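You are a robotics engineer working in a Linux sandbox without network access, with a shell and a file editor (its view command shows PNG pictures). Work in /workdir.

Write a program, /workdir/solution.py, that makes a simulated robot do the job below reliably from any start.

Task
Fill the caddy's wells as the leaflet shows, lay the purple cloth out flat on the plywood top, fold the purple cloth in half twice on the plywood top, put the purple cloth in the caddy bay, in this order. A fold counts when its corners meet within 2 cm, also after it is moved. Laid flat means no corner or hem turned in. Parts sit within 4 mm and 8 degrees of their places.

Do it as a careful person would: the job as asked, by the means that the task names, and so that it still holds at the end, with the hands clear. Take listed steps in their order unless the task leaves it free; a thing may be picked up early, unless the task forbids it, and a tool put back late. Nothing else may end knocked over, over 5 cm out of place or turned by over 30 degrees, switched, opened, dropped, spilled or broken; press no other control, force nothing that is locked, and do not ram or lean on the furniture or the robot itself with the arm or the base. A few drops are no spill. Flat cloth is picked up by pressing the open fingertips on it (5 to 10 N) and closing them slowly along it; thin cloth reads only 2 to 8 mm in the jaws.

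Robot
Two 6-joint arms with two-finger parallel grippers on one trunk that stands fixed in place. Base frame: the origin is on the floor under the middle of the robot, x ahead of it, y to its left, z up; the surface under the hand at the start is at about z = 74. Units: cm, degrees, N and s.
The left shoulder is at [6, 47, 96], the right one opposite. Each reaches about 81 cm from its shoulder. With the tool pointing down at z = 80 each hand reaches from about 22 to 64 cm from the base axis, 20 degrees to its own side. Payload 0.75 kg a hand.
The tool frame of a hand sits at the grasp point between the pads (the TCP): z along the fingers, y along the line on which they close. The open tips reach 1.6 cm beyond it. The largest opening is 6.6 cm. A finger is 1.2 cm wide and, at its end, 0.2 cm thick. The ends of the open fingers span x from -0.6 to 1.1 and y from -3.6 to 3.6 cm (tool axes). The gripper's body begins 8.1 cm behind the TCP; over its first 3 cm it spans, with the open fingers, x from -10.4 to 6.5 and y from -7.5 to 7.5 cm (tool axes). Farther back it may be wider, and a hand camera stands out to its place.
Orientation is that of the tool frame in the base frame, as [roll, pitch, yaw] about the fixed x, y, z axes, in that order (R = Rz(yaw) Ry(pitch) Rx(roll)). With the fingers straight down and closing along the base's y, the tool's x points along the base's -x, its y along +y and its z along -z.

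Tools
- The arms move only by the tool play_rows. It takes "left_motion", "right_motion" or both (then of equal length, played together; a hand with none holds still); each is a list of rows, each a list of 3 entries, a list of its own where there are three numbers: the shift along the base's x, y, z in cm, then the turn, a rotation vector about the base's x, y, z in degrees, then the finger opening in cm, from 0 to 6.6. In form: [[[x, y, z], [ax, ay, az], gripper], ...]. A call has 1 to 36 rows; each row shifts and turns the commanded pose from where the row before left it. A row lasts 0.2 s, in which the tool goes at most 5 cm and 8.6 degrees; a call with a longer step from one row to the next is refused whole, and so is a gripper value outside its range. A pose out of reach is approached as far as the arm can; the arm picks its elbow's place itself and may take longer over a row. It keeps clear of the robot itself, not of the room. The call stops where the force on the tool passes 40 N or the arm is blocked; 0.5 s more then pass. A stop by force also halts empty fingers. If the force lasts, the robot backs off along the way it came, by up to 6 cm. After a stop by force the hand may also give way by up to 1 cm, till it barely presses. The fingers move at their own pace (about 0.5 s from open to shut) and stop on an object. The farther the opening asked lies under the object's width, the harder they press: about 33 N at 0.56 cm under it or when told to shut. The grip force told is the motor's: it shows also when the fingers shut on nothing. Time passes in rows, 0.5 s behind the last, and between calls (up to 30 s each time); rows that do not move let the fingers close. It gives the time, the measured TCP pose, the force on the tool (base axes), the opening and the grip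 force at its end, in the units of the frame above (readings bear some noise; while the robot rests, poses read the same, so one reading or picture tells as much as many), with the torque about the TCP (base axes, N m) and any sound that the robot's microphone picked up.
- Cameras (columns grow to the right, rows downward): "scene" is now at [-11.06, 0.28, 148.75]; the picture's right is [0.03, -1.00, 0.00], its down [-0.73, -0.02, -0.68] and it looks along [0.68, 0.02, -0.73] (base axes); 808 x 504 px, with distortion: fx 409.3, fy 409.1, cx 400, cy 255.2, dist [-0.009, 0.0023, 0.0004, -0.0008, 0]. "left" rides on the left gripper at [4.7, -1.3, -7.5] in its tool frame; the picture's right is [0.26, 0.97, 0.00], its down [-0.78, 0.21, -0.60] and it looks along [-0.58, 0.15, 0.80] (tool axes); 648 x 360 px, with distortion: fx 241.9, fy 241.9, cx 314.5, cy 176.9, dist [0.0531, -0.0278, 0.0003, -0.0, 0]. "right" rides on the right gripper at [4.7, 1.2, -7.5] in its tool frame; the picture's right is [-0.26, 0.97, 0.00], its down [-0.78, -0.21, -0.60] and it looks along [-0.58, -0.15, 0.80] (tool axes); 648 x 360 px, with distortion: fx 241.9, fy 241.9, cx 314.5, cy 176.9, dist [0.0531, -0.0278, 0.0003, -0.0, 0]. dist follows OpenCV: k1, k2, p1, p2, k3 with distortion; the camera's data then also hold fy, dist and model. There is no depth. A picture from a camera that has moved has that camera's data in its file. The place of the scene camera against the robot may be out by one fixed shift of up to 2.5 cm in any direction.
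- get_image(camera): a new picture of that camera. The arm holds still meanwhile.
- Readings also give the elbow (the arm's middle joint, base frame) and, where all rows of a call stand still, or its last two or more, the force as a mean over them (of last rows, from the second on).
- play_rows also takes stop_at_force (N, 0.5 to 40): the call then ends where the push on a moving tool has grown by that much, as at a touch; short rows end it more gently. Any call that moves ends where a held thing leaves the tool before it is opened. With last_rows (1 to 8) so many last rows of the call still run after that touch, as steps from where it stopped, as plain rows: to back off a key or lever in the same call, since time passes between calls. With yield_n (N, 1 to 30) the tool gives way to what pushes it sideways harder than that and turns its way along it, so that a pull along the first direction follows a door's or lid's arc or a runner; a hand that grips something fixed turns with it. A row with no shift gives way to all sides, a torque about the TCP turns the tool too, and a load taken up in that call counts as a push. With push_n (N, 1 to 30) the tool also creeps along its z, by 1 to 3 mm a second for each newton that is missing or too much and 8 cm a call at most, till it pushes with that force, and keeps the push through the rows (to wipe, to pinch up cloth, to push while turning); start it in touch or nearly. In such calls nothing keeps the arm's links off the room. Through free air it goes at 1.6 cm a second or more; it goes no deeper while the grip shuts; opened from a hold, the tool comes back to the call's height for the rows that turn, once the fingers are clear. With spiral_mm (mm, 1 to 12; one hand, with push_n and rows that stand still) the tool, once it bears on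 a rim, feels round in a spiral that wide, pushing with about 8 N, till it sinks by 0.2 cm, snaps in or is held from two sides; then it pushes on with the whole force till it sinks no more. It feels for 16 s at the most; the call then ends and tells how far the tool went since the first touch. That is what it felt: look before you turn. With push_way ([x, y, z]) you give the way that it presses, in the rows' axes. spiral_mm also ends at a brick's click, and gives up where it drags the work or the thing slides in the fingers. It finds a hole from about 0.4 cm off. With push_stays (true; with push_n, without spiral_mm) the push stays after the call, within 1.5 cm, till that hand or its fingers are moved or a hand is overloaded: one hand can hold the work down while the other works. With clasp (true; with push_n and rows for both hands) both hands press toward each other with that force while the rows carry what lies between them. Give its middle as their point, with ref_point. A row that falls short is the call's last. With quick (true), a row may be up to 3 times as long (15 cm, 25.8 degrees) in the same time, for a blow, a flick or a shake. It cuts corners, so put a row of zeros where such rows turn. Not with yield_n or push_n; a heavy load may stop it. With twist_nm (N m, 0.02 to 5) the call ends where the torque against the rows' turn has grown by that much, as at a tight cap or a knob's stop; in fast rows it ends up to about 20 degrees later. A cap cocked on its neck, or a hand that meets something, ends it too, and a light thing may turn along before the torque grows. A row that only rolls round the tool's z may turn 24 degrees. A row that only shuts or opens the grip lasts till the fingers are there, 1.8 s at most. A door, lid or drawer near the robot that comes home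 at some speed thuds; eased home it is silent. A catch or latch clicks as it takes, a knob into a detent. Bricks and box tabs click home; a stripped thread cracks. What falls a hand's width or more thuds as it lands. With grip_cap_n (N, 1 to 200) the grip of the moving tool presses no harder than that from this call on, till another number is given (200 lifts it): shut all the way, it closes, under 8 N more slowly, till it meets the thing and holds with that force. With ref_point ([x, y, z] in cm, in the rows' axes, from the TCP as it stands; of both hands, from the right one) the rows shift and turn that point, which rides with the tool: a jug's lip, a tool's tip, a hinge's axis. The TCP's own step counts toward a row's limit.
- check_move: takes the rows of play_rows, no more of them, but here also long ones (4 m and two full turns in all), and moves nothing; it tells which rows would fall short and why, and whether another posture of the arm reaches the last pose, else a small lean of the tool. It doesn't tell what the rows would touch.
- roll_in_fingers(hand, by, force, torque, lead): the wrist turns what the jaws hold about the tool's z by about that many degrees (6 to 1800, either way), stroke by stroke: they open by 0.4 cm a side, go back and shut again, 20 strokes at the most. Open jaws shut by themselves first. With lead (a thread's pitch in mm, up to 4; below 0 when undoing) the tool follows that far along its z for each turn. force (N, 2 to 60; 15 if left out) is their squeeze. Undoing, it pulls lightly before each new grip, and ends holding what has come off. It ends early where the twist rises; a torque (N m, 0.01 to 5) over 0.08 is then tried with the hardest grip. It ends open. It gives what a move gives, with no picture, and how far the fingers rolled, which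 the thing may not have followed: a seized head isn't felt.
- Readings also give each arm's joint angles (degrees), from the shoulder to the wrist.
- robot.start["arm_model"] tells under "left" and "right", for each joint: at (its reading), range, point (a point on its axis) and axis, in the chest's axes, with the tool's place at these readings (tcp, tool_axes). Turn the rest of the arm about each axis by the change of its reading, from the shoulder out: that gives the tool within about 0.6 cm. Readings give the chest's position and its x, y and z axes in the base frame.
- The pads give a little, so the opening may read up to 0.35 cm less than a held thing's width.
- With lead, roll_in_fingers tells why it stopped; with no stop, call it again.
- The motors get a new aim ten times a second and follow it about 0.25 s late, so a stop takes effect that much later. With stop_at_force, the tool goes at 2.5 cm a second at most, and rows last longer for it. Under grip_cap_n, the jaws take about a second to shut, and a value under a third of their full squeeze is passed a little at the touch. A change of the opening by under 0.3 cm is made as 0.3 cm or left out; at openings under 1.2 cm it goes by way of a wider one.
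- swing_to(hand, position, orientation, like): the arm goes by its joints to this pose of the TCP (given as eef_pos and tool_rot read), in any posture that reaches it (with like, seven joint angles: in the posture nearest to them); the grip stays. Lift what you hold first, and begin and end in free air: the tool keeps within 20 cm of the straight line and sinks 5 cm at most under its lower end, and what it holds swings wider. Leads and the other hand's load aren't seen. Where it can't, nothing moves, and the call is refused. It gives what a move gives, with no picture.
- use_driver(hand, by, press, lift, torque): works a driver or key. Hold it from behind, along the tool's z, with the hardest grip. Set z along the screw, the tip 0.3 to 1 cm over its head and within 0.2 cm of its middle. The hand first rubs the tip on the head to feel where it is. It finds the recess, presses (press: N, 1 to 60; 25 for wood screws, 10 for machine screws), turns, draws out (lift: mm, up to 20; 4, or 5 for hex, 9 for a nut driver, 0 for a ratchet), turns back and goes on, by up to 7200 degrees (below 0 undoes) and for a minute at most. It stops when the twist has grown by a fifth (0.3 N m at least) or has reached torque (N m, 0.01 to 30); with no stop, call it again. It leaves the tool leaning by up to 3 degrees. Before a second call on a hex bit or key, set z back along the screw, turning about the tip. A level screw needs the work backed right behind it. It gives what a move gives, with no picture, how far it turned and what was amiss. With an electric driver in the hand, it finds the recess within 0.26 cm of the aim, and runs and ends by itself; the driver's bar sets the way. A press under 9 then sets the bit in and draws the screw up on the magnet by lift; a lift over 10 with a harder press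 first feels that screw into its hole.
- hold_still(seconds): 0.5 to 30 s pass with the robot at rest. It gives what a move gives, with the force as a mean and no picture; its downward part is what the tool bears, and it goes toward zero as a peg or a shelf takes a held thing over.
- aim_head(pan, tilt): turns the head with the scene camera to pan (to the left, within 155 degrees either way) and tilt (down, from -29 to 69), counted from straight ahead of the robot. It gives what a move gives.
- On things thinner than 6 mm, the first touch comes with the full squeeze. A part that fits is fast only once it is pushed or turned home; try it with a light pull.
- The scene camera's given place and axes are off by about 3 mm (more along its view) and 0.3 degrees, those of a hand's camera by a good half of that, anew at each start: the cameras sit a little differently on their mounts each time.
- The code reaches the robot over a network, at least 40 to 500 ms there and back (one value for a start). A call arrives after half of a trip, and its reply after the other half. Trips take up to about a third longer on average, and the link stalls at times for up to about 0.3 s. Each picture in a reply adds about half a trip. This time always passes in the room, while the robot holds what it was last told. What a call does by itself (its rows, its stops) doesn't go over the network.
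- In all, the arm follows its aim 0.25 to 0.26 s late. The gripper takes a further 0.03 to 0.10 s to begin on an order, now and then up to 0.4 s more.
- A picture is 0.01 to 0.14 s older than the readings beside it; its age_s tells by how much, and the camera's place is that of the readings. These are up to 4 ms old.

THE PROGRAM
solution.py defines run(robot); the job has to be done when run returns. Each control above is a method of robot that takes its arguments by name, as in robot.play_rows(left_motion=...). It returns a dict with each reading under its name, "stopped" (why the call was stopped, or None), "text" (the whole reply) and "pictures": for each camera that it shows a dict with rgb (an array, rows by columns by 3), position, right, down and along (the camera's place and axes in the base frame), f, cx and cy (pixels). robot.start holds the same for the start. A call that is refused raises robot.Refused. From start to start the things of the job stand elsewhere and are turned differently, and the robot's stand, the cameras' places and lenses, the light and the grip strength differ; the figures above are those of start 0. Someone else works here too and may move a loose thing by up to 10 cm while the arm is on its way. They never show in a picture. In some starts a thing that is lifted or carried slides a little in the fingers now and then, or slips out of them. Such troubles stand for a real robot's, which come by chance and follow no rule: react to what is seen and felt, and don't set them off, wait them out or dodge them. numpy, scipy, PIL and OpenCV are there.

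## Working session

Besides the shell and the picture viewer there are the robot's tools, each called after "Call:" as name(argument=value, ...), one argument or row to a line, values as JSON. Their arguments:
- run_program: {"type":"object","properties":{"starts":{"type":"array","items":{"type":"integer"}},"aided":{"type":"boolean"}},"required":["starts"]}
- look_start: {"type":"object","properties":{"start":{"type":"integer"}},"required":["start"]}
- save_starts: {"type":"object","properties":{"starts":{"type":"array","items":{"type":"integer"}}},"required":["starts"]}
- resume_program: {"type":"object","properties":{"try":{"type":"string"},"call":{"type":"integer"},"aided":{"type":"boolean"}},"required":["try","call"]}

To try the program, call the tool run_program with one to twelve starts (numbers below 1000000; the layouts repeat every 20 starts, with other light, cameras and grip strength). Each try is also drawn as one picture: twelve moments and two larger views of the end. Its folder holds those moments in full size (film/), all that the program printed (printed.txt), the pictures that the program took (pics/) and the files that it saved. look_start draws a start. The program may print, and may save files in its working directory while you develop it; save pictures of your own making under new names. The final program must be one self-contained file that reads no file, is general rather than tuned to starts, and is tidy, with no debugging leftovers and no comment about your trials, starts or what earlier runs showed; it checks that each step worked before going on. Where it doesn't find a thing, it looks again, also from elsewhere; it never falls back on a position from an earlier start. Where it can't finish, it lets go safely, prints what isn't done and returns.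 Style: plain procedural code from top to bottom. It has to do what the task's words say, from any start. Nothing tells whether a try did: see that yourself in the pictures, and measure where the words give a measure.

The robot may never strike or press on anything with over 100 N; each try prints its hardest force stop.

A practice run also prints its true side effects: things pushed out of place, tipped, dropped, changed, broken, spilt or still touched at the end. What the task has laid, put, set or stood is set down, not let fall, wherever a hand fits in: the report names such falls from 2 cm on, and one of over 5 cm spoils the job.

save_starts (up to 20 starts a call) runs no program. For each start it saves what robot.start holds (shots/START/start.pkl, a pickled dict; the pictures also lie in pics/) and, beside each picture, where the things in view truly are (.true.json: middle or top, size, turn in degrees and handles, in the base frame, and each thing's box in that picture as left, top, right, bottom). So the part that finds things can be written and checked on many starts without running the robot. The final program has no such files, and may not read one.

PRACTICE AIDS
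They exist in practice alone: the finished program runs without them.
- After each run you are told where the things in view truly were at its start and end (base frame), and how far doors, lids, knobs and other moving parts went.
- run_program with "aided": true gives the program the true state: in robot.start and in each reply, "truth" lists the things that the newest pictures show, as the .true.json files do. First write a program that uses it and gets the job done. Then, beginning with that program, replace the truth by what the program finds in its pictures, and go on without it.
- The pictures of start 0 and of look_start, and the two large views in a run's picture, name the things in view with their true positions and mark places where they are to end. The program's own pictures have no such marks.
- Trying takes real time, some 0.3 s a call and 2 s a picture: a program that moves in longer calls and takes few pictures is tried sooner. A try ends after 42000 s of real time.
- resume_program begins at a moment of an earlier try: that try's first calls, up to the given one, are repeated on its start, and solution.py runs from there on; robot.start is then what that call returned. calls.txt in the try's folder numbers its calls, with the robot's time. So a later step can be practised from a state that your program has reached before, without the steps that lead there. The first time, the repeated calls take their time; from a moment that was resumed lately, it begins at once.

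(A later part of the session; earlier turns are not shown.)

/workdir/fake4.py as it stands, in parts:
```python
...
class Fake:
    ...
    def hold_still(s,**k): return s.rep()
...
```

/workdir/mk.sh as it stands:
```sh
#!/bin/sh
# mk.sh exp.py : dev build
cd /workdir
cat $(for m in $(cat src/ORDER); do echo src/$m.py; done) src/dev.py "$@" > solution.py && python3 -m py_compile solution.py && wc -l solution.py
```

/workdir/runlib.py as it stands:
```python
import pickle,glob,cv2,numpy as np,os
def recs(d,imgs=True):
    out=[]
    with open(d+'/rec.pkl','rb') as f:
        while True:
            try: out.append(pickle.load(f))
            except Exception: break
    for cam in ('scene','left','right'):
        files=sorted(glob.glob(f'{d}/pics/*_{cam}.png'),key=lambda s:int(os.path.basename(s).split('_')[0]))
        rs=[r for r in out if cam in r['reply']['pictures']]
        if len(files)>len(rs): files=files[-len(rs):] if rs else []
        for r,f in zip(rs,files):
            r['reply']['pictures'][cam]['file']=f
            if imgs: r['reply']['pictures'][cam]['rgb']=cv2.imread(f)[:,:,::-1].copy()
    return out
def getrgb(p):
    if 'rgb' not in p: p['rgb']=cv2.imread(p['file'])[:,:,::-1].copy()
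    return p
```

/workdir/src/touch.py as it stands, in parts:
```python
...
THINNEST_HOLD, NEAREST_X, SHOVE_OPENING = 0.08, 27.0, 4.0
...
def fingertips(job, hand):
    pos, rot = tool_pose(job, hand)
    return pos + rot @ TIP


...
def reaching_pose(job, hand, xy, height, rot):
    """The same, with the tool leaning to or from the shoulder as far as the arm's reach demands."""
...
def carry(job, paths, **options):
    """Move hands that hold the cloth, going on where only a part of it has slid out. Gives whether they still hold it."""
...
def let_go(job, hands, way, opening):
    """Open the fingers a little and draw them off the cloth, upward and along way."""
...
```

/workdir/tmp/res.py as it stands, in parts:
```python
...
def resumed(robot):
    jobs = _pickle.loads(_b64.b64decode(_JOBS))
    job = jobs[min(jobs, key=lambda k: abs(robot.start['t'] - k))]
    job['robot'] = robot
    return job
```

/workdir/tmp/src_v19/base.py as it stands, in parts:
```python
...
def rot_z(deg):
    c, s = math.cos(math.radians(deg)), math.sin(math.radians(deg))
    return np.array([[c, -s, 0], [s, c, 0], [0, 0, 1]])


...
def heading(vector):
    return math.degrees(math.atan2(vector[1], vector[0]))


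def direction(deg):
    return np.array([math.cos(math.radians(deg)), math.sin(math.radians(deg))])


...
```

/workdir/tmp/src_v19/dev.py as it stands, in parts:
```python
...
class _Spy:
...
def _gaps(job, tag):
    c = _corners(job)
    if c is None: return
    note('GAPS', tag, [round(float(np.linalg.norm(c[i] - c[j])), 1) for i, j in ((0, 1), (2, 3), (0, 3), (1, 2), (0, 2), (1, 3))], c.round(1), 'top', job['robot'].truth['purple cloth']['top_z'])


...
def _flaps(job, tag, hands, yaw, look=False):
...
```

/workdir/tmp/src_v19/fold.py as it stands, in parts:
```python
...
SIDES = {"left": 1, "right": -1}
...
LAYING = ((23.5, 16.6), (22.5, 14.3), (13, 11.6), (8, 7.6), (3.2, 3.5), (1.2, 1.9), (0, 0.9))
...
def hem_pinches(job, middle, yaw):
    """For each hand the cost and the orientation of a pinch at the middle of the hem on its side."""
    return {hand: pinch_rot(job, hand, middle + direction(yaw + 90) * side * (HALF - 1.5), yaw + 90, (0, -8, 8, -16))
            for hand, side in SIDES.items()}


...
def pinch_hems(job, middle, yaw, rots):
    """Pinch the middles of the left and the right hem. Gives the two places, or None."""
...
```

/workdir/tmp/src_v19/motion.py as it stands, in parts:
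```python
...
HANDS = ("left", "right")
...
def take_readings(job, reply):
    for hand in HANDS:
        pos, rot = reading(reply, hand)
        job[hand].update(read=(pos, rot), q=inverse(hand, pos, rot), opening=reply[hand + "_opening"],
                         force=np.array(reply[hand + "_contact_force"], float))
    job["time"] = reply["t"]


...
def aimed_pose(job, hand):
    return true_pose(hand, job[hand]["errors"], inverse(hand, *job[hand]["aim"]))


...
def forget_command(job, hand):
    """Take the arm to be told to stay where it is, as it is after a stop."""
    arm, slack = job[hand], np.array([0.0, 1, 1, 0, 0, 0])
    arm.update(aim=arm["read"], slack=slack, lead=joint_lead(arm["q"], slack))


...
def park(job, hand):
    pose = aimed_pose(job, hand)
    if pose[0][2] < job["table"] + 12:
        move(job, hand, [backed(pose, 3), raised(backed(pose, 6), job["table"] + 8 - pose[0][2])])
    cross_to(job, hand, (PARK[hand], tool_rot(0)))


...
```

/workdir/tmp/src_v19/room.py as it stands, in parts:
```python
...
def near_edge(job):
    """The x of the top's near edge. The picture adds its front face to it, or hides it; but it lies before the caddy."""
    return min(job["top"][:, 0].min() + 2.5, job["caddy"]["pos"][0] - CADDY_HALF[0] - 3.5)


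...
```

```bash
cd /workdir && cat jobat.py; ls runs | tail -8; ls runs/050*/; sed -n 345,356p runs/050*/calls.txt | cut -c1-150; sed -n 396,404p runs/050*/calls.txt | cut -c1-150; grep -n "^\[4[0-9] \|^\[5[0-5] " runs/050*/log.txt | cut -c1-200; tail -20 tmp/resA.py | cut -c1-200
```

```text
# jobat.py run:recindex ... -> tmp/res.py with the job as it was after that record; prints the call number to resume from
import sys,os,pickle,base64,numpy as np,traceback
from runlib import *
class Stop(BaseException): pass
def job_at(d,n):
    R=recs('/workdir/runs/'+d,False);G={}
    exec(compile(open('/workdir/runs/%s/solution.py'%d).read(),'s.py','exec'),G)
    def give(r):
        for p in r['reply']['pictures'].values():
            if 'file' in p: getrgb(p)
        return r['reply']
    class Rb:
        class Refused(Exception): pass
        k=0
        def __getattr__(s,name):
            def call(**a):
                s.k+=1
                if s.k>n: raise Stop()
                assert R[s.k]['name']==name,(s.k,name,R[s.k]['name'])
                return give(R[s.k])
            return call
    rb=Rb();rb.start=give(R[0]);here=os.getcwd();os.chdir('/tmp')
    if os.path.exists('log.txt'): os.remove('log.txt')
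    found={}
    def tracer(frame,event,arg):
        if event=='return' and frame.f_code.co_name in('new_job','resumed'): found['job']=arg
    sys.setprofile(tracer)
    try: G['run'](rb)
    except Stop: pass
    finally: sys.setprofile(None);os.chdir(here)
    job=found['job'];truth=job.pop('robot').truth
    calls=len(open('/workdir/runs/%s/calls.txt'%d).read().strip().split('\n'))
    return job,truth,calls-(len(R)-1)+n
if __name__=='__main__':
    out={}
    for a in sys.argv[1:]:
        d,n=a.split(':');job,truth,call=job_at(d,int(n))
        out[job['time']]=job;print(d,'resume at call',call,job['time'],truth['purple cloth']['own_corners'])
    open('tmp/res.py','w').write('''
import base64 as _b64
_JOBS = %r


def resumed(robot):
    jobs = _pickle.loads(_b64.b64decode(_JOBS))
    job = jobs[min(jobs, key=lambda k: abs(robot.start['t'] - k))]
    job['robot'] = robot
    return job
'''%base64.b64encode(pickle.dumps(out)).decode())
045_start161
045_start162
045_start163
046_start140
047_start155
048_start155
049_start140
050_start155
calls.txt
film
film.png
log.txt
pics
printed.txt
rec.pkl
solution.py
345 720.3 s play_rows
346 722.0 s play_rows
347 725.5 s play_rows
348 727.0 s play_rows
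349 729.9 s play_rows
350 730.0 s get_image
351 731.3 s hold_still
352 733.4 s play_rows
353 733.5 s get_image
354 736.2 s play_rows
355 736.4 s get_image
356 741.0 s play_rows
396 816.5 s get_image
397 820.9 s play_rows
398 821.1 s get_image
399 827.3 s play_rows
400 827.5 s get_image
401 832.6 s play_rows
402 838.5 s play_rows
403 838.6 s get_image
404 842.8 s play_rows
22:[40 802 107] corner [42.41, 14.89] 83.47 short 0.32 view -90.0 True
23:[40 802 107]    true B off 0.34 high 0.0 [-0.23, 0.24]
24:[40 802 107] FAULT None [np.float64(84.0), np.float64(174.0), np.float64(354.0), np.float64(264.0)]
25:[40 802 107] lack 0.0 0.0 (array([44.46917053, 35.95972998]), np.float64(39.0))
26:[40 802 107] place [8.32, 21.82] 39.0 237.52 5.2 9
27:[40 802 108] plan 2.78 [[(45+21j), (27+3j), (1-1j)], [(45+31j), (45+31j), (1-1j)], [(48+8j), (49+4j), (1-1j)]]
28:[43 810 119] slid [0.86, -0.05, 0.37]
29:[46 816 126] SEE 0.92 41.01 0 open 0.99 top 74.8 [[50.8, 5.0, 74.1], [22.6, -0.6, 74.1], [16.4, 28.1, 74.1], [45.2, 33.9, 74.1]] sides [29.4, 28.8, 29.4, 29.4]
30:[46 816 126] FAULT None [np.float64(56.0), np.float64(146.0), np.float64(326.0), np.float64(236.0)]
31:[46 816 126] lack 0.0 0.0 (array([33.61232492, 16.70117204]), np.float64(11.0))
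32:[46 816 126] place [-2.54, 2.57] 11.0 13.78 5.2 11
33:[50 827 134] SURVEY [110.73, 103.45, 100.19, 115.74] [29.9, 29.46]
34:[50 827 134] GAPS survey [28.8, 29.4, 29.4, 29.4, 41.4, 41.2] [[50.8, 5.0, 74.1], [22.6, -0.6, 74.1], [16.4, 28.1, 74.1], [45.2, 33.9, 74.1]] top 74.8
35:[50 827 134] GAPS flat [28.8, 29.4, 29.4, 29.4, 41.4, 41.2] [[50.8, 5.0, 74.1], [22.6, -0.6, 74.1], [16.4, 28.1, 74.1], [45.2, 33.9, 74.1]] top 74.8
36:[53 838 142] hem right -14.54 14.79 [-14.77, -14.68] width 29.34
37:[55 843 146] hem left -14.64 15.31 [14.74, 14.84] width 29.95
38:[55 843 146] SPOT right [36.45, 3.56] to corners [14.4, 14.48, 31.73, 31.6]
39:[55 843 146] SPOT left [31.49, 30.13] to corners [31.65, 31.97, 15.25, 14.2]

import base64 as _b64
_JOBS = 'gASVVPcAAAAAAAB9lChHQHqLMzMzMzN9lCiMBXRhYmxllEdAUoAAAAAAAIwFbGlnaHSUfZQojAVzY2VuZZSMFm51bXB5Ll9jb3JlLm11bHRpYXJyYXmUjAxfcmVjb25zdHJ1Y3SUk5SMBW51bXB5lIwHbmRhcnJheZSTlEsAhZRDAWKUh5RSlChLAUsChZR


def resumed(robot):
    jobs = _pickle.loads(_b64.b64decode(_JOBS))
    job = jobs[min(jobs, key=lambda k: abs(robot.start['t'] - k))]
    job['robot'] = robot
    return job
```

```bash
cd /workdir && python3 jobat.py 050_start155:50 && cp tmp/res.py tmp/resB.py && cat > exp_v1.py <<'EOF'


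DEV_LIMIT = 3000


def stepped_fold(job, middle, yaw):
    rots = {hand: rot for hand, (_, rot) in hem_pinches(job, middle, yaw).items()}
    park(job, "left")
    spots = pinch_hems(job, middle, yaw, rots)
    line = spots["left"] - spots["right"]
    centre, half = (spots["left"] + spots["right"]) / 2, np.linalg.norm(line) / 2 + 0.15
    end = np.array([max(NEAREST_X + 1.5 + abs(rots["right"][2, 0]), near_edge(job) + 1.5), centre[1] + 1])
    out = end + [LAYING[0][0], 0]
    stops = [(centre, heading(line), h) for h in (5, 9, 11.5, 13, 14, 15, 16.6)]
    stops += [(centre + (out - centre) * s, heading(line) + (90 - heading(line)) * s, 16.6) for s in (0.33, 0.66)]
    stops += [(end + [short, 0], 90, height) for short, height in LAYING]
    for xy, along, height in stops:
        paths = {hand: [reaching_pose(job, hand, xy + side * half * direction(along), height, rot_z(along - heading(line)) @ rots[hand])] for hand, side in SIDES.items()}
        carry(job, paths, step=2.8, rest=1)
        _flaps(job, "step %.1f" % height, HANDS, 0)
    let_go(job, HANDS, 0.8 * direction(180), 2.0)
    _gaps(job, 'fold1')


def run(robot):
    robot = _Spy(robot)
    first = robot.hold_still(seconds=0.5)
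    job = resumed(robot)
    take_readings(job, first)
    for hand in HANDS:
        forget_command(job, hand)
    stepped_fold(job, np.array([33.61232492, 16.70117204]), 11.0)
EOF
./mk.sh tmp/resB.py exp_v1.py
```

```text
050_start155 resume at call 400 827.3 [[51.7, 4.4, 74.1], [23.5, -1.2, 74.1], [17.3, 27.5, 74.1], [46.1, 33.3, 74.1]]
3283 solution.py
```

Call:
resume_program(
  try="050_start155",
  call=400,
  aided=true,
)

```text
start 155: the program ran to its end; ended at 896 s after 31 calls; force stops 0; side effects: none; picture: runs/051_start155/film.png
truly, at the start (base frame, cm): wax tin middle [23.5, -53.4, 76.4], turned 83.0 degrees; pocket lube can middle [28.8, -39.9, 79.6], turned -173.0 degrees; tyre sealant bottle middle [49.7, -50.3, 78.6], turned 140.0 degrees; chrome polish bottle middle [44.2, -39.8, 78.9], turned -99.0 degrees; visor spray bottle middle [51.2, -35.8, 79.0], turned 10.0 degrees; touch-up paint bottle middle [27.0, -30.3, 77.4], turned -88.0 degrees; spare bulb case middle [55.4, -43.7, 76.9], turned -121.0 degrees; purple cloth middle [36.0, 13.9, 76.1], its own corners [[31.0, 13.5, 74.1], [34.5, 4.4, 74.1], [29.8, 14.0, 76.4], [45.8, 21.8, 74.1]], 19% lying open; plywood top top [51.0, -5.0, 74.0], turned -90.0 degrees; caddy bay top [29.6, -15.0, 74.4], turned -90.0 degrees; care kit caddy middle [36.0, -15.0, 75.5], turned -90.0 degrees; leaflet middle [71.9, -16.2, 87.3], turned -87.0 degrees
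truly, at the end (base frame, cm): pocket lube can middle [49.3, -15.7, 80.0], turned -162.0 degrees; tyre sealant bottle middle [49.3, -22.2, 79.0], turned -91.0 degrees; chrome polish bottle middle [42.6, -8.1, 79.3], turned -90.0 degrees; visor spray bottle middle [42.9, -14.0, 79.4], turned -65.0 degrees; touch-up paint bottle middle [42.9, -18.7, 77.8], turned -43.0 degrees; spare bulb case middle [42.8, -23.1, 77.3], turned -90.0 degrees; purple cloth middle [36.1, 17.3, 74.3], its own corners [[43.1, 2.7, 74.2], [43.1, 2.9, 74.1], [42.3, 32.4, 74.1], [41.4, 30.9, 74.2]], 49% lying open; caddy bay top [29.7, -14.9, 74.4], turned -90.0 degrees; care kit caddy middle [36.1, -14.9, 75.5], turned -90.0 degrees
```

```bash
cd /workdir && grep -E "FLAPS|GAPS" runs/051*/log.txt | grep -v right | cut -c1-200;  grep -E "FLAPS" runs/051*/log.txt | grep right | cut -c1-200
```

```text
[12 862 174] FLAPS gathered 1 left tip [31.8, 29.9, 74.5] hold 0.67 C[-13.3, 1.6, 0.0] D[12.5, 1.5, 0.0] top 75.7
[13 864 178] FLAPS tent 1 left tip [31.6, 30.1, 75.0] hold 0.22 C[-13.4, 1.1, 0.0] D[12.7, 1.3, 0.0] top 76.5
[14 865 181] FLAPS step 5.0 left tip [31.6, 30.2, 79.0] hold 0.22 C[-12.1, -1.1, 0.0] D[11.1, 3.3, 0.0] top 79.9
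[15 867 185] FLAPS step 9.0 left tip [31.6, 30.2, 82.9] hold 0.22 C[-9.0, -0.3, 0.0] D[7.7, 3.0, 0.0] top 83.8
[16 868 188] FLAPS step 11.5 left tip [31.7, 30.3, 85.3] hold 0.22 C[-6.2, 0.2, 0.0] D[5.6, 2.1, 0.0] top 86.3
[17 869 190] FLAPS step 13.0 left tip [31.7, 30.2, 86.9] hold 0.22 C[-4.8, 0.7, 0.0] D[3.0, 1.4, 0.0] top 87.9
[18 871 193] FLAPS step 14.0 left tip [31.6, 30.3, 87.9] hold 0.22 C[-2.6, 1.0, 0.1] D[-1.9, -1.0, 1.6] top 88.8
[19 872 195] FLAPS step 15.0 left tip [31.7, 30.2, 89.0] hold 0.22 C[-1.2, 1.5, 1.0] D[-0.8, -0.4, 2.6] top 89.9
[20 873 199] FLAPS step 16.6 left tip [31.6, 30.1, 90.5] hold 0.22 C[-1.1, 1.4, 2.5] D[-0.8, -0.5, 4.1] top 91.4
[21 875 204] FLAPS step 16.6 left tip [38.2, 30.7, 90.6] hold 0.22 C[-1.5, 1.1, 2.7] D[-1.0, -0.7, 4.3] top 91.6
[22 877 208] FLAPS step 16.6 left tip [45.1, 31.0, 90.7] hold 0.22 C[-1.7, 1.4, 2.8] D[-1.4, -0.5, 4.4] top 91.7
[23 878 212] FLAPS step 16.6 left tip [52.2, 31.2, 90.6] hold 0.22 C[-1.5, 1.3, 2.8] D[-1.3, -0.6, 4.4] top 91.6
[24 880 216] FLAPS step 14.3 left tip [51.3, 31.2, 88.4] hold 0.22 C[-2.0, 1.5, 0.6] D[-1.7, -0.4, 2.2] top 89.4
[25 882 222] FLAPS step 11.6 left tip [41.7, 31.3, 85.6] hold 0.22 C[5.2, 1.3, 0.0] D[4.1, -0.1, 0.3] top 86.5
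[26 883 227] FLAPS step 7.6 left tip [36.6, 31.3, 81.7] hold 0.22 C[9.6, 1.4, 0.0] D[8.6, -0.1, 0.1] top 82.6
[27 885 232] FLAPS step 3.5 left tip [32.0, 31.4, 77.6] hold 0.22 C[12.1, 1.3, 0.0] D[11.0, -0.1, 0.1] top 78.5
[28 886 237] FLAPS step 1.9 left tip [30.0, 31.5, 75.9] hold 0.22 C[12.4, 1.3, 0.0] D[11.4, -0.1, 0.1] top 76.8
[29 888 240] FLAPS step 0.9 left tip [28.7, 31.5, 75.0] hold 0.22 C[12.7, 1.5, 0.0] D[11.7, 0.0, 0.1] top 75.9
[31 896 257] GAPS fold1 [0.2, 1.8, 28.3, 29.5, 29.7, 28.1] [[42.2, 3.3, 74.2], [42.2, 3.5, 74.1], [41.4, 33.0, 74.1], [40.5, 31.5, 74.2]] top 75.3
[12 862 174] FLAPS gathered 1 right tip [36.6, 4.2, 74.3] hold 0.67 A[12.9, -1.8, 0.0] B[-12.9, -1.8, 0.0] top 75.7
[13 864 178] FLAPS tent 1 right tip [36.9, 4.1, 75.3] hold 0.22 A[12.8, -1.7, 0.0] B[-12.9, -1.9, 0.0] top 76.5
[14 865 181] FLAPS step 5.0 right tip [36.5, 3.2, 77.9] hold 0.22 A[11.9, 1.5, 0.0] B[-11.5, -3.1, 0.0] top 79.9
[15 867 185] FLAPS step 9.0 right tip [36.6, 3.6, 82.0] hold 0.22 A[9.6, 1.1, 0.0] B[-8.6, -2.7, 0.0] top 83.8
[16 868 188] FLAPS step 11.5 right tip [36.5, 3.4, 84.4] hold 0.22 A[6.3, 0.4, 0.0] B[-5.4, -2.0, 0.0] top 86.3
[17 869 190] FLAPS step 13.0 right tip [36.4, 3.5, 86.0] hold 0.22 A[5.2, 0.2, 0.0] B[-4.7, -1.7, 0.0] top 87.9
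[18 871 193] FLAPS step 14.0 right tip [36.4, 3.5, 87.1] hold 0.22 A[2.8, -0.4, 0.0] B[-2.9, -1.4, 0.0] top 88.8
[19 872 195] FLAPS step 15.0 right tip [36.3, 3.4, 87.9] hold 0.22 A[1.8, -0.4, 0.5] B[1.6, 0.0, 0.5] top 89.9
[20 873 199] FLAPS step 16.6 right tip [36.3, 3.5, 89.7] hold 0.22 A[1.9, -0.6, 2.5] B[1.7, -0.1, 2.4] top 91.4
[21 875 204] FLAPS step 16.6 right tip [41.7, 3.6, 89.9] hold 0.22 A[2.1, -0.5, 2.8] B[1.8, 0.1, 2.8] top 91.6
[22 877 208] FLAPS step 16.6 right tip [46.6, 3.8, 89.5] hold 0.22 A[1.6, -0.6, 2.6] B[1.4, 0.1, 2.5] top 91.7
[23 878 212] FLAPS step 16.6 right tip [51.8, 4.1, 89.7] hold 0.22 A[2.4, -1.0, 3.3] B[2.1, -0.2, 3.2] top 91.6
[24 880 216] FLAPS step 14.3 right tip [50.7, 4.2, 87.3] hold 0.22 A[2.5, -0.9, 0.9] B[2.2, -0.1, 0.8] top 89.4
[25 882 222] FLAPS step 11.6 right tip [41.2, 4.2, 84.7] hold 0.22 A[6.1, -1.0, 0.0] B[5.5, -0.9, 0.0] top 86.5
[26 883 227] FLAPS step 7.6 right tip [36.4, 4.2, 80.8] hold 0.22 A[10.2, -1.0, 0.2] B[9.8, -1.0, 0.0] top 82.6
[27 885 232] FLAPS step 3.5 right tip [31.4, 4.2, 76.5] hold 0.22 A[12.8, -1.0, 0.2] B[12.5, -1.0, 0.0] top 78.5
[28 886 237] FLAPS step 1.9 right tip [29.4, 4.3, 75.0] hold 0.22 A[13.3, -1.3, 0.1] B[13.2, -1.2, 0.0] top 76.8
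[29 888 240] FLAPS step 0.9 right tip [28.8, 4.4, 74.4] hold 0.22 A[13.3, -1.2, 0.1] B[13.3, -1.0, 0.0] top 75.9
```

```bash
cd /workdir && for r in 046_start140 047_start155 048_start155 049_start140; do echo == $r; grep -E "CURL|STATE|   true|FLAPS over|RIB|UP" runs/$r/log.txt | cut -c1-220 | head -24; done; cat exp_u3.py; grep -n "def curl_up" -A28 tmp/src_v19/flatten.py
```

```text
== 046_start140
[3 428 409] STATE before sides [27.6, 27.8, 29.5, 29.4] diag [41.8, 39.0] z [0.0, 0.0, 0.0, 0.0]
[5 432 412]    true B off 2.24 high 0.0 [0.46, -2.2]
[11 441 435] FLAPS over left tip [43.9, 61.6, 74.2] hold 4.0 A[22.5, -7.6, 0.0] B[-1.5, 2.8, -4.6] C[-18.7, -15.0, 0.0] D[5.7, -31.7, 0.0] top 74.7
[19 456 458] CURLING outer [43.97, 0.8, -0.76] force [8.7, 8.9, 2.1] corner [-2.12, 0.75, -4.3] edge err -0.25
[21 459 465] CURLING outer [44.1, 0.38, -1.8] force [5.9, 7.8, 8.2] corner [-1.84, -0.15, -3.4] edge err -0.25
[30 479 484] STATE after sides [26.9, 24.8, 29.5, 29.5] diag [41.9, 34.9] z [0.0, -5.5, 0.0, 0.0]
[40 502 515]    true B off 0.11 high 0.0 [-0.1, -0.05]
[42 505 517]    true A off 0.18 high 0.0 [-0.18, -0.02]
[44 509 520]    true C off 0.11 high 0.0 [-0.11, -0.02]
== 047_start155
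[3 733 673] STATE before sides [29.0, 29.4, 24.8, 25.6] diag [41.4, 35.0] z [0.0, 0.0, 0.0, 0.0]
[5 737 676]    true D off 6.53 high 0.0 [-2.1, -6.18]
[11 747 698] FLAPS over left tip [48.1, 59.2, 74.6] hold 3.98 A[17.1, -16.8, 0.0] B[-7.1, -32.4, 0.0] C[-23.2, -7.7, 0.0] D[-0.3, 1.5, -0.5] top 74.8
[19 762 717] CURLING outer [47.91, 0.73, -0.37] force [11.6, 8.4, 4.1] corner [-0.14, -0.26, -0.8] edge err 0.36
[21 765 723] CURLING outer [48.12, 0.4, -1.47] force [9.4, 7.3, 7.6] corner [0.55, -0.26, -2.9] edge err 0.36
[30 784 738] STATE after sides [28.8, 29.5, 25.4, 23.8] diag [41.2, 33.3] z [0.0, 0.0, 0.0, -4.6]
[40 807 765]    true D off 0.34 high 0.0 [-0.27, 0.2]
[42 810 767]    true C off 0.19 high 0.0 [0.07, 0.18]
[44 814 770]    true B off 0.11 high 0.0 [0.03, 0.11]
== 048_start155
[3 733 3] STATE before sides [29.0, 29.4, 24.8, 25.6] diag [41.4, 35.0] z [0.0, 0.0, 0.0, 0.0]
[5 737 8]    true D off 6.47 high 0.0 [-2.04, -6.14]
[11 748 36] FLAPS over left tip [48.3, 58.8, 74.6] hold 4.06 A[17.1, -16.5, 0.0] B[-7.0, -32.2, 0.0] C[-23.1, -7.6, 0.0] D[-0.5, 2.0, -0.3] top 74.9
[19 763 57] CURLING outer [47.86, 0.77, -0.38] force [10.1, 7.8, 4.3] corner [-0.19, -0.16, -0.7] edge err 0.26
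[21 766 63] CURLING outer [48.05, 0.34, -1.47] force [7.8, 6.4, 7.9] corner [0.32, -0.16, -1.0] edge err 0.26
[32 789 86]    true D off 0.35 high 0.0 [-0.31, -0.15]
[37 800 104] STATE opened sides [29.0, 29.4, 28.3, 27.9] diag [41.4, 39.5] z [0.0, 0.0, 0.0, -2.4]
[68 847 152]    true D off 0.47 high 0.0 [-0.32, -0.35]
[73 857 169] STATE lean 40 sides [29.0, 29.5, 28.8, 28.8] diag [41.3, 40.7] z [0.0, 0.0, 0.0, -1.7]
[109 918 237]    true D off 0.57 high 0.0 [-0.36, -0.45]
[114 932 253] STATE lean 10 sides [28.9, 29.4, 28.5, 28.3] diag [41.3, 39.9] z [0.0, 0.0, 0.0, -2.5]
[144 1000 323]    true A off 0.65 high 0.0 [-0.19, -0.63]
[179 1080 406]    true B off 0.76 high 0.0 [-0.46, -0.6]
== 049_start140
[3 428 3] STATE before sides [27.6, 27.8, 29.5, 29.4] diag [41.8, 39.0] z [0.0, 0.0, 0.0, 0.0]
[5 432 6]    true B off 2.25 high 0.0 [0.42, -2.21]
[23 471 60]    true B off 0.50 high 0.0 [-0.14, -0.48]
[29 480 80] FLAPS over left tip [43.7, 61.7, 74.2] hold 3.92 A[21.5, -11.0, 0.0] B[-0.6, 2.5, -5.2] C[-20.4, -13.1, 0.0] D[1.7, -32.8, 0.1] top 74.7
[37 494 103] CURLING outer [43.53, 0.73, -0.8] force [8.1, 8.0, 2.8] corner [-0.67, -0.05, -4.7] edge err -0.25
[39 497 111] CURLING outer [43.48, 0.19, -1.82] force [8.2, 8.4, 2.4] corner [-1.12, 0.35, -1.6] edge err -0.25
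[50 520 138]    true B off 0.13 high 0.0 [-0.12, -0.06]
[55 530 160] STATE opened sides [28.2, 28.0, 29.6, 29.6] diag [41.9, 39.5] z [0.0, -2.2, 0.0, 0.0]
[105 601 256] STATE after sides [27.9, 27.8, 29.6, 29.6] diag [41.7, 39.4] z [0.0, -1.6, 0.0, 0.0]
[107 606 259]    true B off 2.81 high -1.6 [-0.25, -2.8]
[109 611 262]    true B off 2.59 high -1.6 [-0.22, -2.58]


DEV_LIMIT = 3000


def _state(job, tag):
    c = _corners(job)
    note('STATE', tag, 'sides', np.linalg.norm(c - np.roll(c, -1, 0), axis=1).round(1), 'diag', np.linalg.norm(c[:2, :2] - c[2:, :2], axis=1).round(1), 'z', (c[:, 2] - 74.1).round(1))


def _profile(job, x, edge, tag):
    spot = np.array([x, edge])
    poses = [face_pose(job, spot + [-4, 6.5], 1.0, 0, lean, slant) for slant in (45, 35, 25, 15) for lean in (75, 60, 45)]
    pose = max(poses, key=lambda p: min(joint_margin(joints_at(job, 'left', *p)), 2))
    cross_to(job, 'left', pose, FULL_OPEN, rest=2)
    resync(job, ['left'])
    hand_look(job, 'left')
    c = _corners(job)
    k = np.argmax(c[:, 1])
    note('PROFILE', tag, 'ABCD'[k], c[k] - [x, edge, 74.1], 'diag', np.linalg.norm(c[k] - c[(k + 2) % 4]), 'opposite', c[(k + 2) % 4] - [x, edge, 74.1])
    move(job, 'left', [raised(pose, 8)])


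def run(robot):
    global DEV_LIMIT
    robot = _Spy(robot)
    first = robot.hold_still(seconds=0.5)
    job = resumed(robot)
    take_readings(job, first)
    for hand in HANDS:
        forget_command(job, hand)
    job['v'] = dict(lean=10, gap=0.5)
    outline = look_at_cloth(job)
    _state(job, 'before')
    pushed = push_corner(job, outline, 90, 3.3, 0)
    _profile(job, *pushed[:2], 'tucked')
    draw_back(job, 8)
    pushed = push_corner(job, look_at_cloth(job), 90, 7.0, 2.3)
    curl_down(job, *pushed[:2])
    draw_back(job, 12)
    pushed = push_corner(job, look_at_cloth(job), 90, 3.3, 0)
    _state(job, 'opened')
    _profile(job, *pushed[:2], 'opened')
    for gap, lean in ((1.1, 10), (0.8, 10), (0.8, -15)):
        job['v'] = dict(lean=lean, gap=gap)
        curl_up(job, *pushed[:2])
        _profile(job, *pushed[:2], 'gap %.1f lean %d' % (gap, lean))
        c = _corners(job)
        if c[:, 2].min() < 70.5: break
    draw_back(job, 8)
    outline = look_at_cloth(job)
    _state(job, 'after')
    aim, place, _ = corner_of(outline, cloth_model(job, outline, False, 0.8), 90)
    look_at_corner(job, place, aim + 180, (180, 165, 195))
    look_at_corner(job, place, aim + 180, range(-90, 91, 15))
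328:def curl_up(job, x, edge):
329-    """Stand the corner that juts over the top's edge up between the slack jaws, and let it run out round the inner fingertip."""
330-    spot = np.array([x, edge])
331-    lean, slant = face_attitude(job, spot, 0, (0, 10, 20))
332-    grip_faces(job, spot, (0, lean, slant), 3.5, job['v'].get('gap', 0.5))
333-    last = job['v'].get('lean', 10)
334-    poses = [face_pose(job, spot + [0, out], high, 0, lean, slant) for out, high, lean in ((0.3, 0.6, 45), (0.3, 0.6, last), (5, 0.6, last), (5, 8, last))]
335-    move(job, "left", poses[:2], step=1.0, rest=1)
336-    _flaps(job, "stood", ["left"], 0, True)  # DEV
337-    move(job, "left", poses[2:3], step=0.8, rest=1)
338-    _flaps(job, "run out", ["left"], 0, True)  # DEV
339-    move(job, "left", poses[3:], rest=2)
340-    resync(job, ["left"])
341-
342-
343-def push_corner(job, outline, aim, overhang, back):
344-    """Bring the corner that points toward aim to the top's left edge, and push it over by so much and back.
345-
346-    Gives its x, the edge's y and how far its tip fell short as seen from inside; or None."""
347-    brought = outline is not None and bring_to_edge(job, outline, corner_of, aim)
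348-    sight = brought and look_at_corner(job, brought[1], brought[0] + 180, (180, 165, 195))
349-    if not sight:
350-        return None
351-    corner, inward, short, cam = sight
352-    edge = edge_in_hand(job, cam, corner[0], 3)
353-    shove(job, corner + 9.3 * direction(inward), wrap(inward + 90), wrap(-90 - inward), np.array([corner[0], edge + overhang - 9.3]), back)
354-    return corner[0], edge, short
355-
356-
```

```bash
cd /workdir && for d in runs/041_start1* runs/044_start1* runs/045_start1* runs/046* runs/047*; do python3 - "$d" <<'EOF'
import sys,re,ast
d=sys.argv[1]
try: L=open(d+'/log.txt').read().split('\n')
except Exception: sys.exit()
rows={}
for l in L:
    m=re.search(r'FLAPS (tent 1|hang 1|laid 1) (left|right) tip \[(.*?)\] hold (\S+) (\w)(\[.*?\]) (\w)(\[.*?\])',l)
    if m and (m[1],m[2]) not in rows: rows[m[1],m[2]]={m[5]:ast.literal_eval(m[6]),m[7]:ast.literal_eval(m[8])}
for h,s in (('left',1),('right',-1)):
    if ('laid 1',h) not in rows: continue
    t=rows['tent 1',h]; near,far=sorted(t,key=lambda k:t[k][0])
    out=[]
    for st in ('hang 1','laid 1'):
        r=rows[st,h]
        if near not in r or far not in r: out.append('?'); continue
        dd=[round(a-b,1) for a,b in zip(r[far],r[near])]; dd[1]*=s
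        out.append('%-20s'%dd)
    print(d[5:],'%-5s'%h,'near',near,'far',far,'far-near (x,out,z) hang',*out)
EOF
done
```

```text
041_start101 left  near A far B far-near (x,out,z) hang [0.9, -1.0, 0.2]     [0.2, -0.7, 0.0]    
041_start101 right near D far C far-near (x,out,z) hang [1.2, 0.5, -0.1]     [0.1, 0.4, 0.2]     
041_start103 left  near B far A far-near (x,out,z) hang [1.4, 0.3, -0.3]     [0.7, 0.2, 0.8]     
041_start103 right near C far D far-near (x,out,z) hang [2.1, -0.0, 0.7]     [0.8, -0.5, 0.2]    
041_start107 left  near A far D far-near (x,out,z) hang [0.0, 0.2, 0.3]      [0.6, -0.3, 0.0]    
041_start107 right near B far C far-near (x,out,z) hang [4.0, 2.0, -0.1]     [0.9, 0.5, 2.0]     
041_start109 left  near B far A far-near (x,out,z) hang [0.3, 0.3, -0.2]     [0.9, 0.3, 0.0]     
041_start109 right near C far D far-near (x,out,z) hang [1.7, -0.3, 0.6]     [0.5, -0.3, 0.5]    
041_start113 left  near B far A far-near (x,out,z) hang [1.1, 0.0, -0.2]     [0.5, 0.1, 0.3]     
041_start113 right near C far D far-near (x,out,z) hang [3.1, -1.0, 0.1]     [0.6, -0.1, 0.2]    
041_start115 left  near D far A far-near (x,out,z) hang [0.2, 2.5, -0.8]     [1.5, 1.6, -0.2]    
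041_start115 right near C far B far-near (x,out,z) hang [0.2, -0.2, 1.3]     [-0.3, -0.4, 0.1]   
041_start116 left  near C far D far-near (x,out,z) hang [1.2, 0.0, -0.1]     [0.6, -0.1, 0.1]    
041_start116 right near B far A far-near (x,out,z) hang [1.3, 0.9, 0.1]      [0.4, -0.1, 0.2]    
041_start119 left  near A far B far-near (x,out,z) hang [0.2, -0.1, 0.1]     [0.4, -0.2, 0.1]    
041_start119 right near D far C far-near (x,out,z) hang [3.5, 0.3, -0.5]     [0.4, 0.1, 0.1]     
044_start140 left  near B far A far-near (x,out,z) hang [-0.6, 1.3, -0.7]    [1.2, 1.5, 0.3]     
044_start140 right near C far D far-near (x,out,z) hang [2.5, -0.3, 0.3]     [0.2, -0.0, 0.3]    
044_start141 left  near D far A far-near (x,out,z) hang [1.1, 1.0, -0.9]     [0.9, 0.1, 0.1]     
044_start141 right near C far B far-near (x,out,z) hang [0.1, 0.1, 0.9]      [0.3, -0.1, 0.0]    
044_start142 left  near B far A far-near (x,out,z) hang [0.3, 0.7, 0.4]      [0.4, 0.4, 0.4]     
044_start142 right near C far D far-near (x,out,z) hang [3.0, -0.4, 1.6]     [0.3, -0.8, 1.0]    
044_start143 left  near A far B far-near (x,out,z) hang [0.0, -0.8, 0.3]     [0.2, -0.2, 0.1]    
044_start143 right near D far C far-near (x,out,z) hang [0.1, 0.4, -0.3]     [1.2, -0.1, 0.0]    
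044_start144 left  near A far D far-near (x,out,z) hang [0.8, -0.2, -0.3]    [0.6, -0.5, 0.0]    
044_start144 right near B far C far-near (x,out,z) hang [2.9, 0.1, -0.3]     [0.6, 0.5, 0.5]     
044_start145 left  near A far D far-near (x,out,z) hang [1.4, -0.3, 0.0]     [0.5, 0.1, 0.3]     
044_start145 right near B far C far-near (x,out,z) hang [0.7, 0.8, -0.4]     [2.5, -0.3, 0.0]    
044_start146 left  near D far A far-near (x,out,z) hang [0.1, 0.7, 0.3]      [0.7, 0.2, 0.0]     
044_start146 right near C far B far-near (x,out,z) hang [1.6, -0.1, 0.1]     [0.3, 0.1, 0.1]     
044_start147 left  near B far A far-near (x,out,z) hang [0.6, 0.1, -0.1]     [0.8, 0.0, 0.1]     
044_start147 right near C far D far-near (x,out,z) hang [2.1, -0.3, 0.9]     [0.1, -0.2, 0.7]    
044_start148 left  near C far B far-near (x,out,z) hang [0.1, -0.4, 0.1]     [0.6, -0.2, 0.1]    
044_start148 right near D far A far-near (x,out,z) hang [0.9, 0.8, 0.7]      [0.3, 0.2, 0.2]     
044_start149 left  near B far A far-near (x,out,z) hang [0.4, 0.1, -0.2]     [0.7, 0.3, 0.3]     
044_start149 right near C far D far-near (x,out,z) hang [1.2, -0.6, 0.5]     [0.2, -0.4, 0.9]    
044_start150 left  near B far A far-near (x,out,z) hang [1.9, -0.4, -0.1]    [0.8, -0.2, 0.9]    
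044_start150 right near C far D far-near (x,out,z) hang [4.4, -0.8, 0.4]     [0.1, 0.1, 0.2]     
045_start152 left  near A far B far-near (x,out,z) hang [0.0, -0.3, -0.1]    [0.4, -0.5, 0.1]    
045_start152 right near D far C far-near (x,out,z) hang [0.5, 0.6, -0.2]     [0.7, 0.5, -0.2]    
045_start153 left  near B far A far-near (x,out,z) hang [0.1, 0.0, 0.0]      [0.6, 0.0, 0.1]     
045_start153 right near C far D far-near (x,out,z) hang [0.7, -0.2, 0.1]     [0.1, -0.2, 0.3]    
045_start154 left  near B far C far-near (x,out,z) hang [0.1, -0.6, -0.2]    [0.6, -0.4, 0.1]    
045_start154 right near A far D far-near (x,out,z) hang [4.6, -1.1, 4.6]     [-2.7, -0.5, 0.2]   
045_start155 left  near C far D far-near (x,out,z) hang [0.2, -1.8, 1.2]     [-1.0, -1.7, 0.0]   
045_start155 right near B far A far-near (x,out,z) hang [0.2, 0.8, -0.1]     [-0.1, 0.1, 0.1]    
045_start156 left  near D far A far-near (x,out,z) hang [0.4, 1.1, 0.0]      [0.7, 0.1, 0.1]     
045_start156 right near C far B far-near (x,out,z) hang [1.1, -0.0, 0.8]     [0.0, -0.2, 0.7]    
045_start157 left  near A far B far-near (x,out,z) hang [0.8, -1.4, 1.3]     [0.2, -0.2, 0.0]    
045_start157 right near D far C far-near (x,out,z) hang [2.4, -0.3, -0.1]    [0.3, -0.0, 0.6]    
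045_start158 left  near A far D far-near (x,out,z) hang [0.1, -0.1, -0.1]    [0.6, -0.3, 0.1]    
045_start158 right near B far C far-near (x,out,z) hang [5.3, 1.3, -0.5]     [1.8, 1.7, 0.2]     
045_start159 left  near A far D far-near (x,out,z) hang [0.8, -0.1, 0.3]     [0.4, -0.2, 0.2]    
045_start159 right near B far C far-near (x,out,z) hang [1.8, -0.0, -0.2]    [0.4, 0.2, 0.2]     
045_start160 left  near D far C far-near (x,out,z) hang [2.8, 0.6, -0.6]     [0.4, -0.1, 0.6]    
045_start160 right near A far B far-near (x,out,z) hang [0.9, -0.4, 0.8]     [-0.2, -0.6, 0.2]   
045_start161 left  near A far B far-near (x,out,z) hang [0.3, -0.7, 0.2]     [0.4, -0.6, 0.2]    
045_start161 right near D far C far-near (x,out,z) hang [0.2, 0.9, 0.0]      [0.4, 0.1, 0.2]     
045_start162 left  near A far D far-near (x,out,z) hang [0.8, -0.4, 0.0]     [0.6, -0.4, 0.7]    
045_start162 right near B far C far-near (x,out,z) hang [1.4, 0.6, 0.6]      [0.2, 0.2, 0.3]     
045_start163 left  near B far C far-near (x,out,z) hang [0.3, 0.5, -0.3]     [0.5, 0.1, 0.5]     
045_start163 right near A far D far-near (x,out,z) hang [2.0, -0.8, 0.7]     [0.3, -0.1, 0.3]    
046_start140 left  near D far C far-near (x,out,z) hang [0.3, -0.1, -0.1]    [0.3, -0.1, 0.1]    
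046_start140 right near A far B far-near (x,out,z) hang [0.2, -0.3, 1.1]     [0.2, -0.4, 0.1]    
047_start155 left  near C far D far-near (x,out,z) hang [0.1, -0.7, 0.4]     [0.2, -0.3, 0.1]    
047_start155 right near B far A far-near (x,out,z) hang [0.4, 1.2, 0.0]      [0.2, -0.2, 0.1]    
```

```bash
cd /workdir && python3 jobat.py 051_start155:13 && cp tmp/res.py tmp/resC.py && cat > exp_v2.py <<'EOF'


DEV_LIMIT = 3000


def lift_test(job, top, step, quick=False):
    rots = {hand: aimed_pose(job, hand)[1] for hand in HANDS}
    spots = {hand: fingertips(job, hand)[:2] for hand in HANDS}
    line = spots["left"] - spots["right"]
    centre, half = (spots["left"] + spots["right"]) / 2, np.linalg.norm(line) / 2 + 0.15
    end = np.array([max(NEAREST_X + 1.5 + abs(rots["right"][2, 0]), near_edge(job) + 1.5), centre[1] + 1])
    stops = [(centre, heading(line), top)] + [(end + [short, 0], 90, height) for short, height in LAYING]
    paths = {hand: [reaching_pose(job, hand, xy + side * half * direction(along), height, rot_z(along - heading(line)) @ rots[hand])
                    for xy, along, height in stops] for hand, side in SIDES.items()}
    carry(job, {hand: path[:1] for hand, path in paths.items()}, step=step, turn=8.3, rest=2)
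    _flaps(job, "lifted", HANDS, 0)
    carry(job, {hand: path[1:3] for hand, path in paths.items()}, step=2.8, rest=1)
    _flaps(job, "hang 1", HANDS, 0)
    carry(job, {hand: path[3:] for hand, path in paths.items()}, step=2.2, rest=1)
    _flaps(job, "laid 1", HANDS, 0)
    let_go(job, HANDS, 0.8 * direction(180), 2.0)
    _gaps(job, 'fold1')


def run(robot):
    robot = _Spy(robot)
    first = robot.hold_still(seconds=0.5)
    job = resumed(robot)
    take_readings(job, first)
    lift_test(job, 23, 4.8)
EOF
./mk.sh tmp/resC.py exp_v2.py
```

```text
051_start155 resume at call 413 863.6 [[50.7, 4.3, 74.1], [25.6, -0.8, 74.1], [19.1, 28.0, 74.1], [44.7, 33.2, 74.1]]
3281 solution.py
```

Call:
resume_program(
  try="051_start155",
  call=413,
  aided=true,
)

```text
start 155: the program ran to its end; ended at 882 s after 6 calls; force stops 0; side effects: none; picture: runs/052_start155/film.png
truly, at the start (base frame, cm): wax tin middle [23.5, -53.4, 76.4], turned 83.0 degrees; pocket lube can middle [28.8, -39.9, 79.6], turned -173.0 degrees; tyre sealant bottle middle [49.7, -50.3, 78.6], turned 140.0 degrees; chrome polish bottle middle [44.2, -39.8, 78.9], turned -99.0 degrees; visor spray bottle middle [51.2, -35.8, 79.0], turned 10.0 degrees; touch-up paint bottle middle [27.0, -30.3, 77.4], turned -88.0 degrees; spare bulb case middle [55.4, -43.7, 76.9], turned -121.0 degrees; purple cloth middle [36.0, 13.9, 76.1], its own corners [[31.0, 13.5, 74.1], [34.5, 4.4, 74.1], [29.8, 14.0, 76.4], [45.8, 21.8, 74.1]], 19% lying open; plywood top top [51.0, -5.0, 74.0], turned -90.0 degrees; caddy bay top [29.6, -15.0, 74.4], turned -90.0 degrees; care kit caddy middle [36.0, -15.0, 75.5], turned -90.0 degrees; leaflet middle [71.9, -16.2, 87.3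], turned -87.0 degrees
truly, at the end (base frame, cm): wax tin middle [48.9, -8.6, 76.8], turned -131.0 degrees; pocket lube can middle [49.3, -15.7, 80.0], turned -162.0 degrees; tyre sealant bottle middle [49.3, -22.2, 79.0], turned -91.0 degrees; chrome polish bottle middle [42.6, -8.1, 79.3], turned -90.0 degrees; visor spray bottle middle [42.9, -14.0, 79.4], turned -65.0 degrees; touch-up paint bottle middle [42.9, -18.7, 77.8], turned -43.0 degrees; spare bulb case middle [42.8, -23.1, 77.3], turned -90.0 degrees; purple cloth middle [36.3, 17.4, 74.3], its own corners [[43.4, 2.8, 74.2], [43.4, 3.0, 74.1], [42.6, 32.5, 74.2], [41.2, 31.0, 74.2]], 50% lying open; plywood top top [51.0, -5.0, 74.0], turned -90.0 degrees; caddy bay top [29.7, -14.9, 74.4], turned -90.0 degrees; care kit caddy middle [36.1, -14.9, 75.5], turned -90.0 degrees
```

```bash
cd /workdir && grep -E "FLAPS|GAPS|STOP" runs/052*/log.txt | cut -c1-200
```

```text
[2 867 63] FLAPS lifted left tip [31.4, 30.1, 96.9] hold 0.22 C[-1.1, 1.5, 9.0] D[-0.8, -0.4, 11.0] top 97.9
[2 867 63] FLAPS lifted right tip [36.9, 3.7, 96.1] hold 0.22 A[2.2, -0.5, 9.0] B[1.9, 0.3, 9.0] top 97.9
[3 870 72] FLAPS hang 1 left tip [51.2, 31.6, 89.2] hold 0.22 C[-2.1, 1.9, 1.5] D[-1.8, -0.1, 3.4] top 90.2
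[3 870 72] FLAPS hang 1 right tip [50.8, 4.3, 87.2] hold 0.22 A[1.4, -0.4, 0.5] B[1.2, 0.4, 0.4] top 90.2
[4 874 85] FLAPS laid 1 left tip [28.8, 31.4, 75.1] hold 0.22 C[12.8, 1.7, 0.1] D[11.4, 0.2, 0.1] top 76.0
[4 874 85] FLAPS laid 1 right tip [28.9, 4.6, 74.4] hold 0.22 A[13.3, -1.4, 0.1] B[13.3, -1.2, 0.0] top 76.0
[6 882 105] GAPS fold1 [0.2, 2.1, 28.3, 29.5, 29.7, 28.1] [[42.5, 3.4, 74.2], [42.5, 3.6, 74.1], [41.7, 33.1, 74.2], [40.3, 31.6, 74.2]] top 75.2
```

```bash
cd /workdir && grep -E "PROFILE|FLAPS" runs/049*/log.txt | cut -c1-220; grep -E "FLAPS|STATE" runs/048*/log.txt | cut -c1-220; cat t86.py
```

```text
[12 446 37] PROFILE tucked B [-2.38, 0.85, -1.8] diag 38.51 opposite [7.42, -36.35, 0.0]
[29 480 80] FLAPS over left tip [43.7, 61.7, 74.2] hold 3.92 A[21.5, -11.0, 0.0] B[-0.6, 2.5, -5.2] C[-20.4, -13.1, 0.0] D[1.7, -32.8, 0.1] top 74.7
[57 534 163] PROFILE opened B [0.08, 1.35, -2.2] diag 39.56 opposite [0.08, -38.15, 0.0]
[65 544 171] FLAPS open left tip [43.8, 62.8, 73.8] hold 5.98 A[21.1, -16.6, 0.0] B[0.1, 2.1, -2.2] C[-20.8, -16.4, 0.0] D[0.1, -37.4, 0.0] top 74.6
[68 552 185] FLAPS shut left tip [43.8, 63.0, 72.6] hold 3.34 A[21.2, -16.9, 0.0] B[0.2, 1.9, -2.2] C[-20.7, -16.7, 0.0] D[0.2, -37.7, 0.0] top 74.6
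[71 554 188] FLAPS stood left tip [43.7, 63.2, 72.8] hold 3.28 A[21.2, -17.1, 0.0] B[0.3, 1.6, -2.2] C[-20.7, -16.9, 0.0] D[0.2, -37.9, 0.0] top 74.6
[74 556 194] FLAPS run out left tip [44.2, 64.5, 73.4] hold 1.14 A[21.0, -17.5, 0.0] B[-0.0, 1.3, -0.1] C[-20.9, -16.1, 0.0] D[-0.7, -37.6, 0.0] top 74.8
[77 562 201] PROFILE gap 1.1 lean 10 B [0.58, 0.85, -2.8] diag 37.52 opposite [-0.42, -36.55, 0.0]
[84 570 208] FLAPS open left tip [43.9, 62.9, 73.7] hold 5.98 A[21.3, -15.9, 0.0] B[0.9, 1.3, -2.2] C[-20.6, -14.5, 0.0] D[-0.4, -36.0, 0.0] top 74.6
[87 573 215] FLAPS shut left tip [43.8, 63.8, 74.4] hold 0.88 A[21.4, -16.8, 0.0] B[1.2, 1.3, 0.7] C[-20.5, -15.4, 0.0] D[-0.3, -36.9, 0.0] top 75.3
[90 576 222] FLAPS stood left tip [44.0, 63.8, 74.7] hold 0.81 A[21.2, -16.8, 0.0] B[1.0, 0.4, 1.8] C[-20.7, -15.4, 0.0] D[-0.5, -36.9, 0.0] top 77.0
[93 579 228] FLAPS run out left tip [43.9, 68.4, 74.7] hold 0.81 A[21.2, -18.1, 0.0] B[1.0, 0.0, 1.5] C[-20.7, -16.5, 0.0] D[-0.5, -38.1, 0.0] top 76.7
[96 584 239] PROFILE gap 0.8 lean 10 B [1.28, 0.05, -8.1] diag 32.3 opposite [-0.72, -31.15, 0.0]
[3 733 3] STATE before sides [29.0, 29.4, 24.8, 25.6] diag [41.4, 35.0] z [0.0, 0.0, 0.0, 0.0]
[11 748 36] FLAPS over left tip [48.3, 58.8, 74.6] hold 4.06 A[17.1, -16.5, 0.0] B[-7.0, -32.2, 0.0] C[-23.1, -7.6, 0.0] D[-0.5, 2.0, -0.3] top 74.9
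[37 800 104] STATE opened sides [29.0, 29.4, 28.3, 27.9] diag [41.4, 39.5] z [0.0, 0.0, 0.0, -2.4]
[46 812 111] FLAPS open left tip [47.8, 60.0, 73.8] hold 5.96 A[18.4, -20.2, 0.0] B[-4.8, -37.6, 0.0] C[-22.5, -14.1, 0.0] D[1.0, 1.5, -2.4] top 74.8
[49 816 117] FLAPS shut left tip [47.8, 60.9, 74.5] hold 0.42 A[18.4, -20.9, 0.0] B[-4.8, -38.3, 0.0] C[-22.5, -14.7, 0.0] D[0.9, 1.0, -0.4] top 74.8
[52 818 122] FLAPS stood left tip [47.7, 60.9, 74.7] hold 0.42 A[18.5, -20.9, 0.0] B[-4.7, -38.3, 0.0] C[-22.4, -14.7, 0.0] D[1.1, 1.2, 0.2] top 75.6
[55 821 128] FLAPS run out left tip [47.7, 65.6, 74.7] hold 0.42 A[18.6, -21.2, 0.0] B[-4.4, -38.9, 0.0] C[-22.4, -15.4, 0.0] D[0.9, 1.2, 0.2] top 75.5
[73 857 169] STATE lean 40 sides [29.0, 29.5, 28.8, 28.8] diag [41.3, 40.7] z [0.0, 0.0, 0.0, -1.7]
[81 868 177] FLAPS open left tip [47.9, 59.8, 73.8] hold 5.96 A[18.9, -19.9, 0.0] B[-3.8, -37.9, 0.0] C[-22.1, -14.8, 0.0] D[0.9, 2.5, -1.7] top 74.8
[84 872 182] FLAPS shut left tip [48.0, 60.6, 74.8] hold 0.42 A[18.8, -20.6, 0.0] B[-3.9, -38.5, 0.0] C[-22.2, -15.3, 0.0] D[1.2, 2.0, 0.0] top 75.1
[87 875 189] FLAPS stood left tip [48.0, 60.7, 74.8] hold 0.42 A[18.8, -20.7, 0.0] B[-3.9, -38.6, 0.0] C[-22.2, -15.4, 0.0] D[1.2, 1.3, 2.3] top 76.4
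[90 878 196] FLAPS run out left tip [47.9, 65.3, 74.8] hold 0.42 A[19.1, -20.7, 0.0] B[-3.5, -38.8, 0.0] C[-22.0, -15.8, 0.0] D[1.2, 1.3, 2.2] top 76.3
[114 932 253] STATE lean 10 sides [28.9, 29.4, 28.5, 28.3] diag [41.3, 39.9] z [0.0, 0.0, 0.0, -2.5]
# t86.py scale cols cam run:rec,... : whole pictures (last picture of that camera at or before the record)
import sys,cv2,numpy as np
from runlib import *
ims=[];sc=float(sys.argv[1]);cols=int(sys.argv[2]);cam=sys.argv[3]
for a in sys.argv[4:]:
    d,ks=a.split(':'); R=recs('runs/'+d,False)
    for k in map(int,ks.split(',')):
        while cam not in R[k]['reply']['pictures']: k-=1
        im=cv2.imread(R[k]['reply']['pictures'][cam]['file'])
        im=cv2.resize(im,None,fx=sc,fy=sc,interpolation=cv2.INTER_CUBIC); im=np.clip(im*(190/np.percentile(im.mean(2),90)),0,255).astype(np.uint8)
        cv2.putText(im,'%s %d'%(d[-3:],k),(3,14),0,.5,(0,255,255),1); ims.append(im)
ims+=[np.zeros_like(ims[0])]*(-len(ims)%cols)
cv2.imwrite('tmp/a.png',np.vstack([np.hstack(ims[i:i+cols]) for i in range(0,len(ims),cols)]))
```

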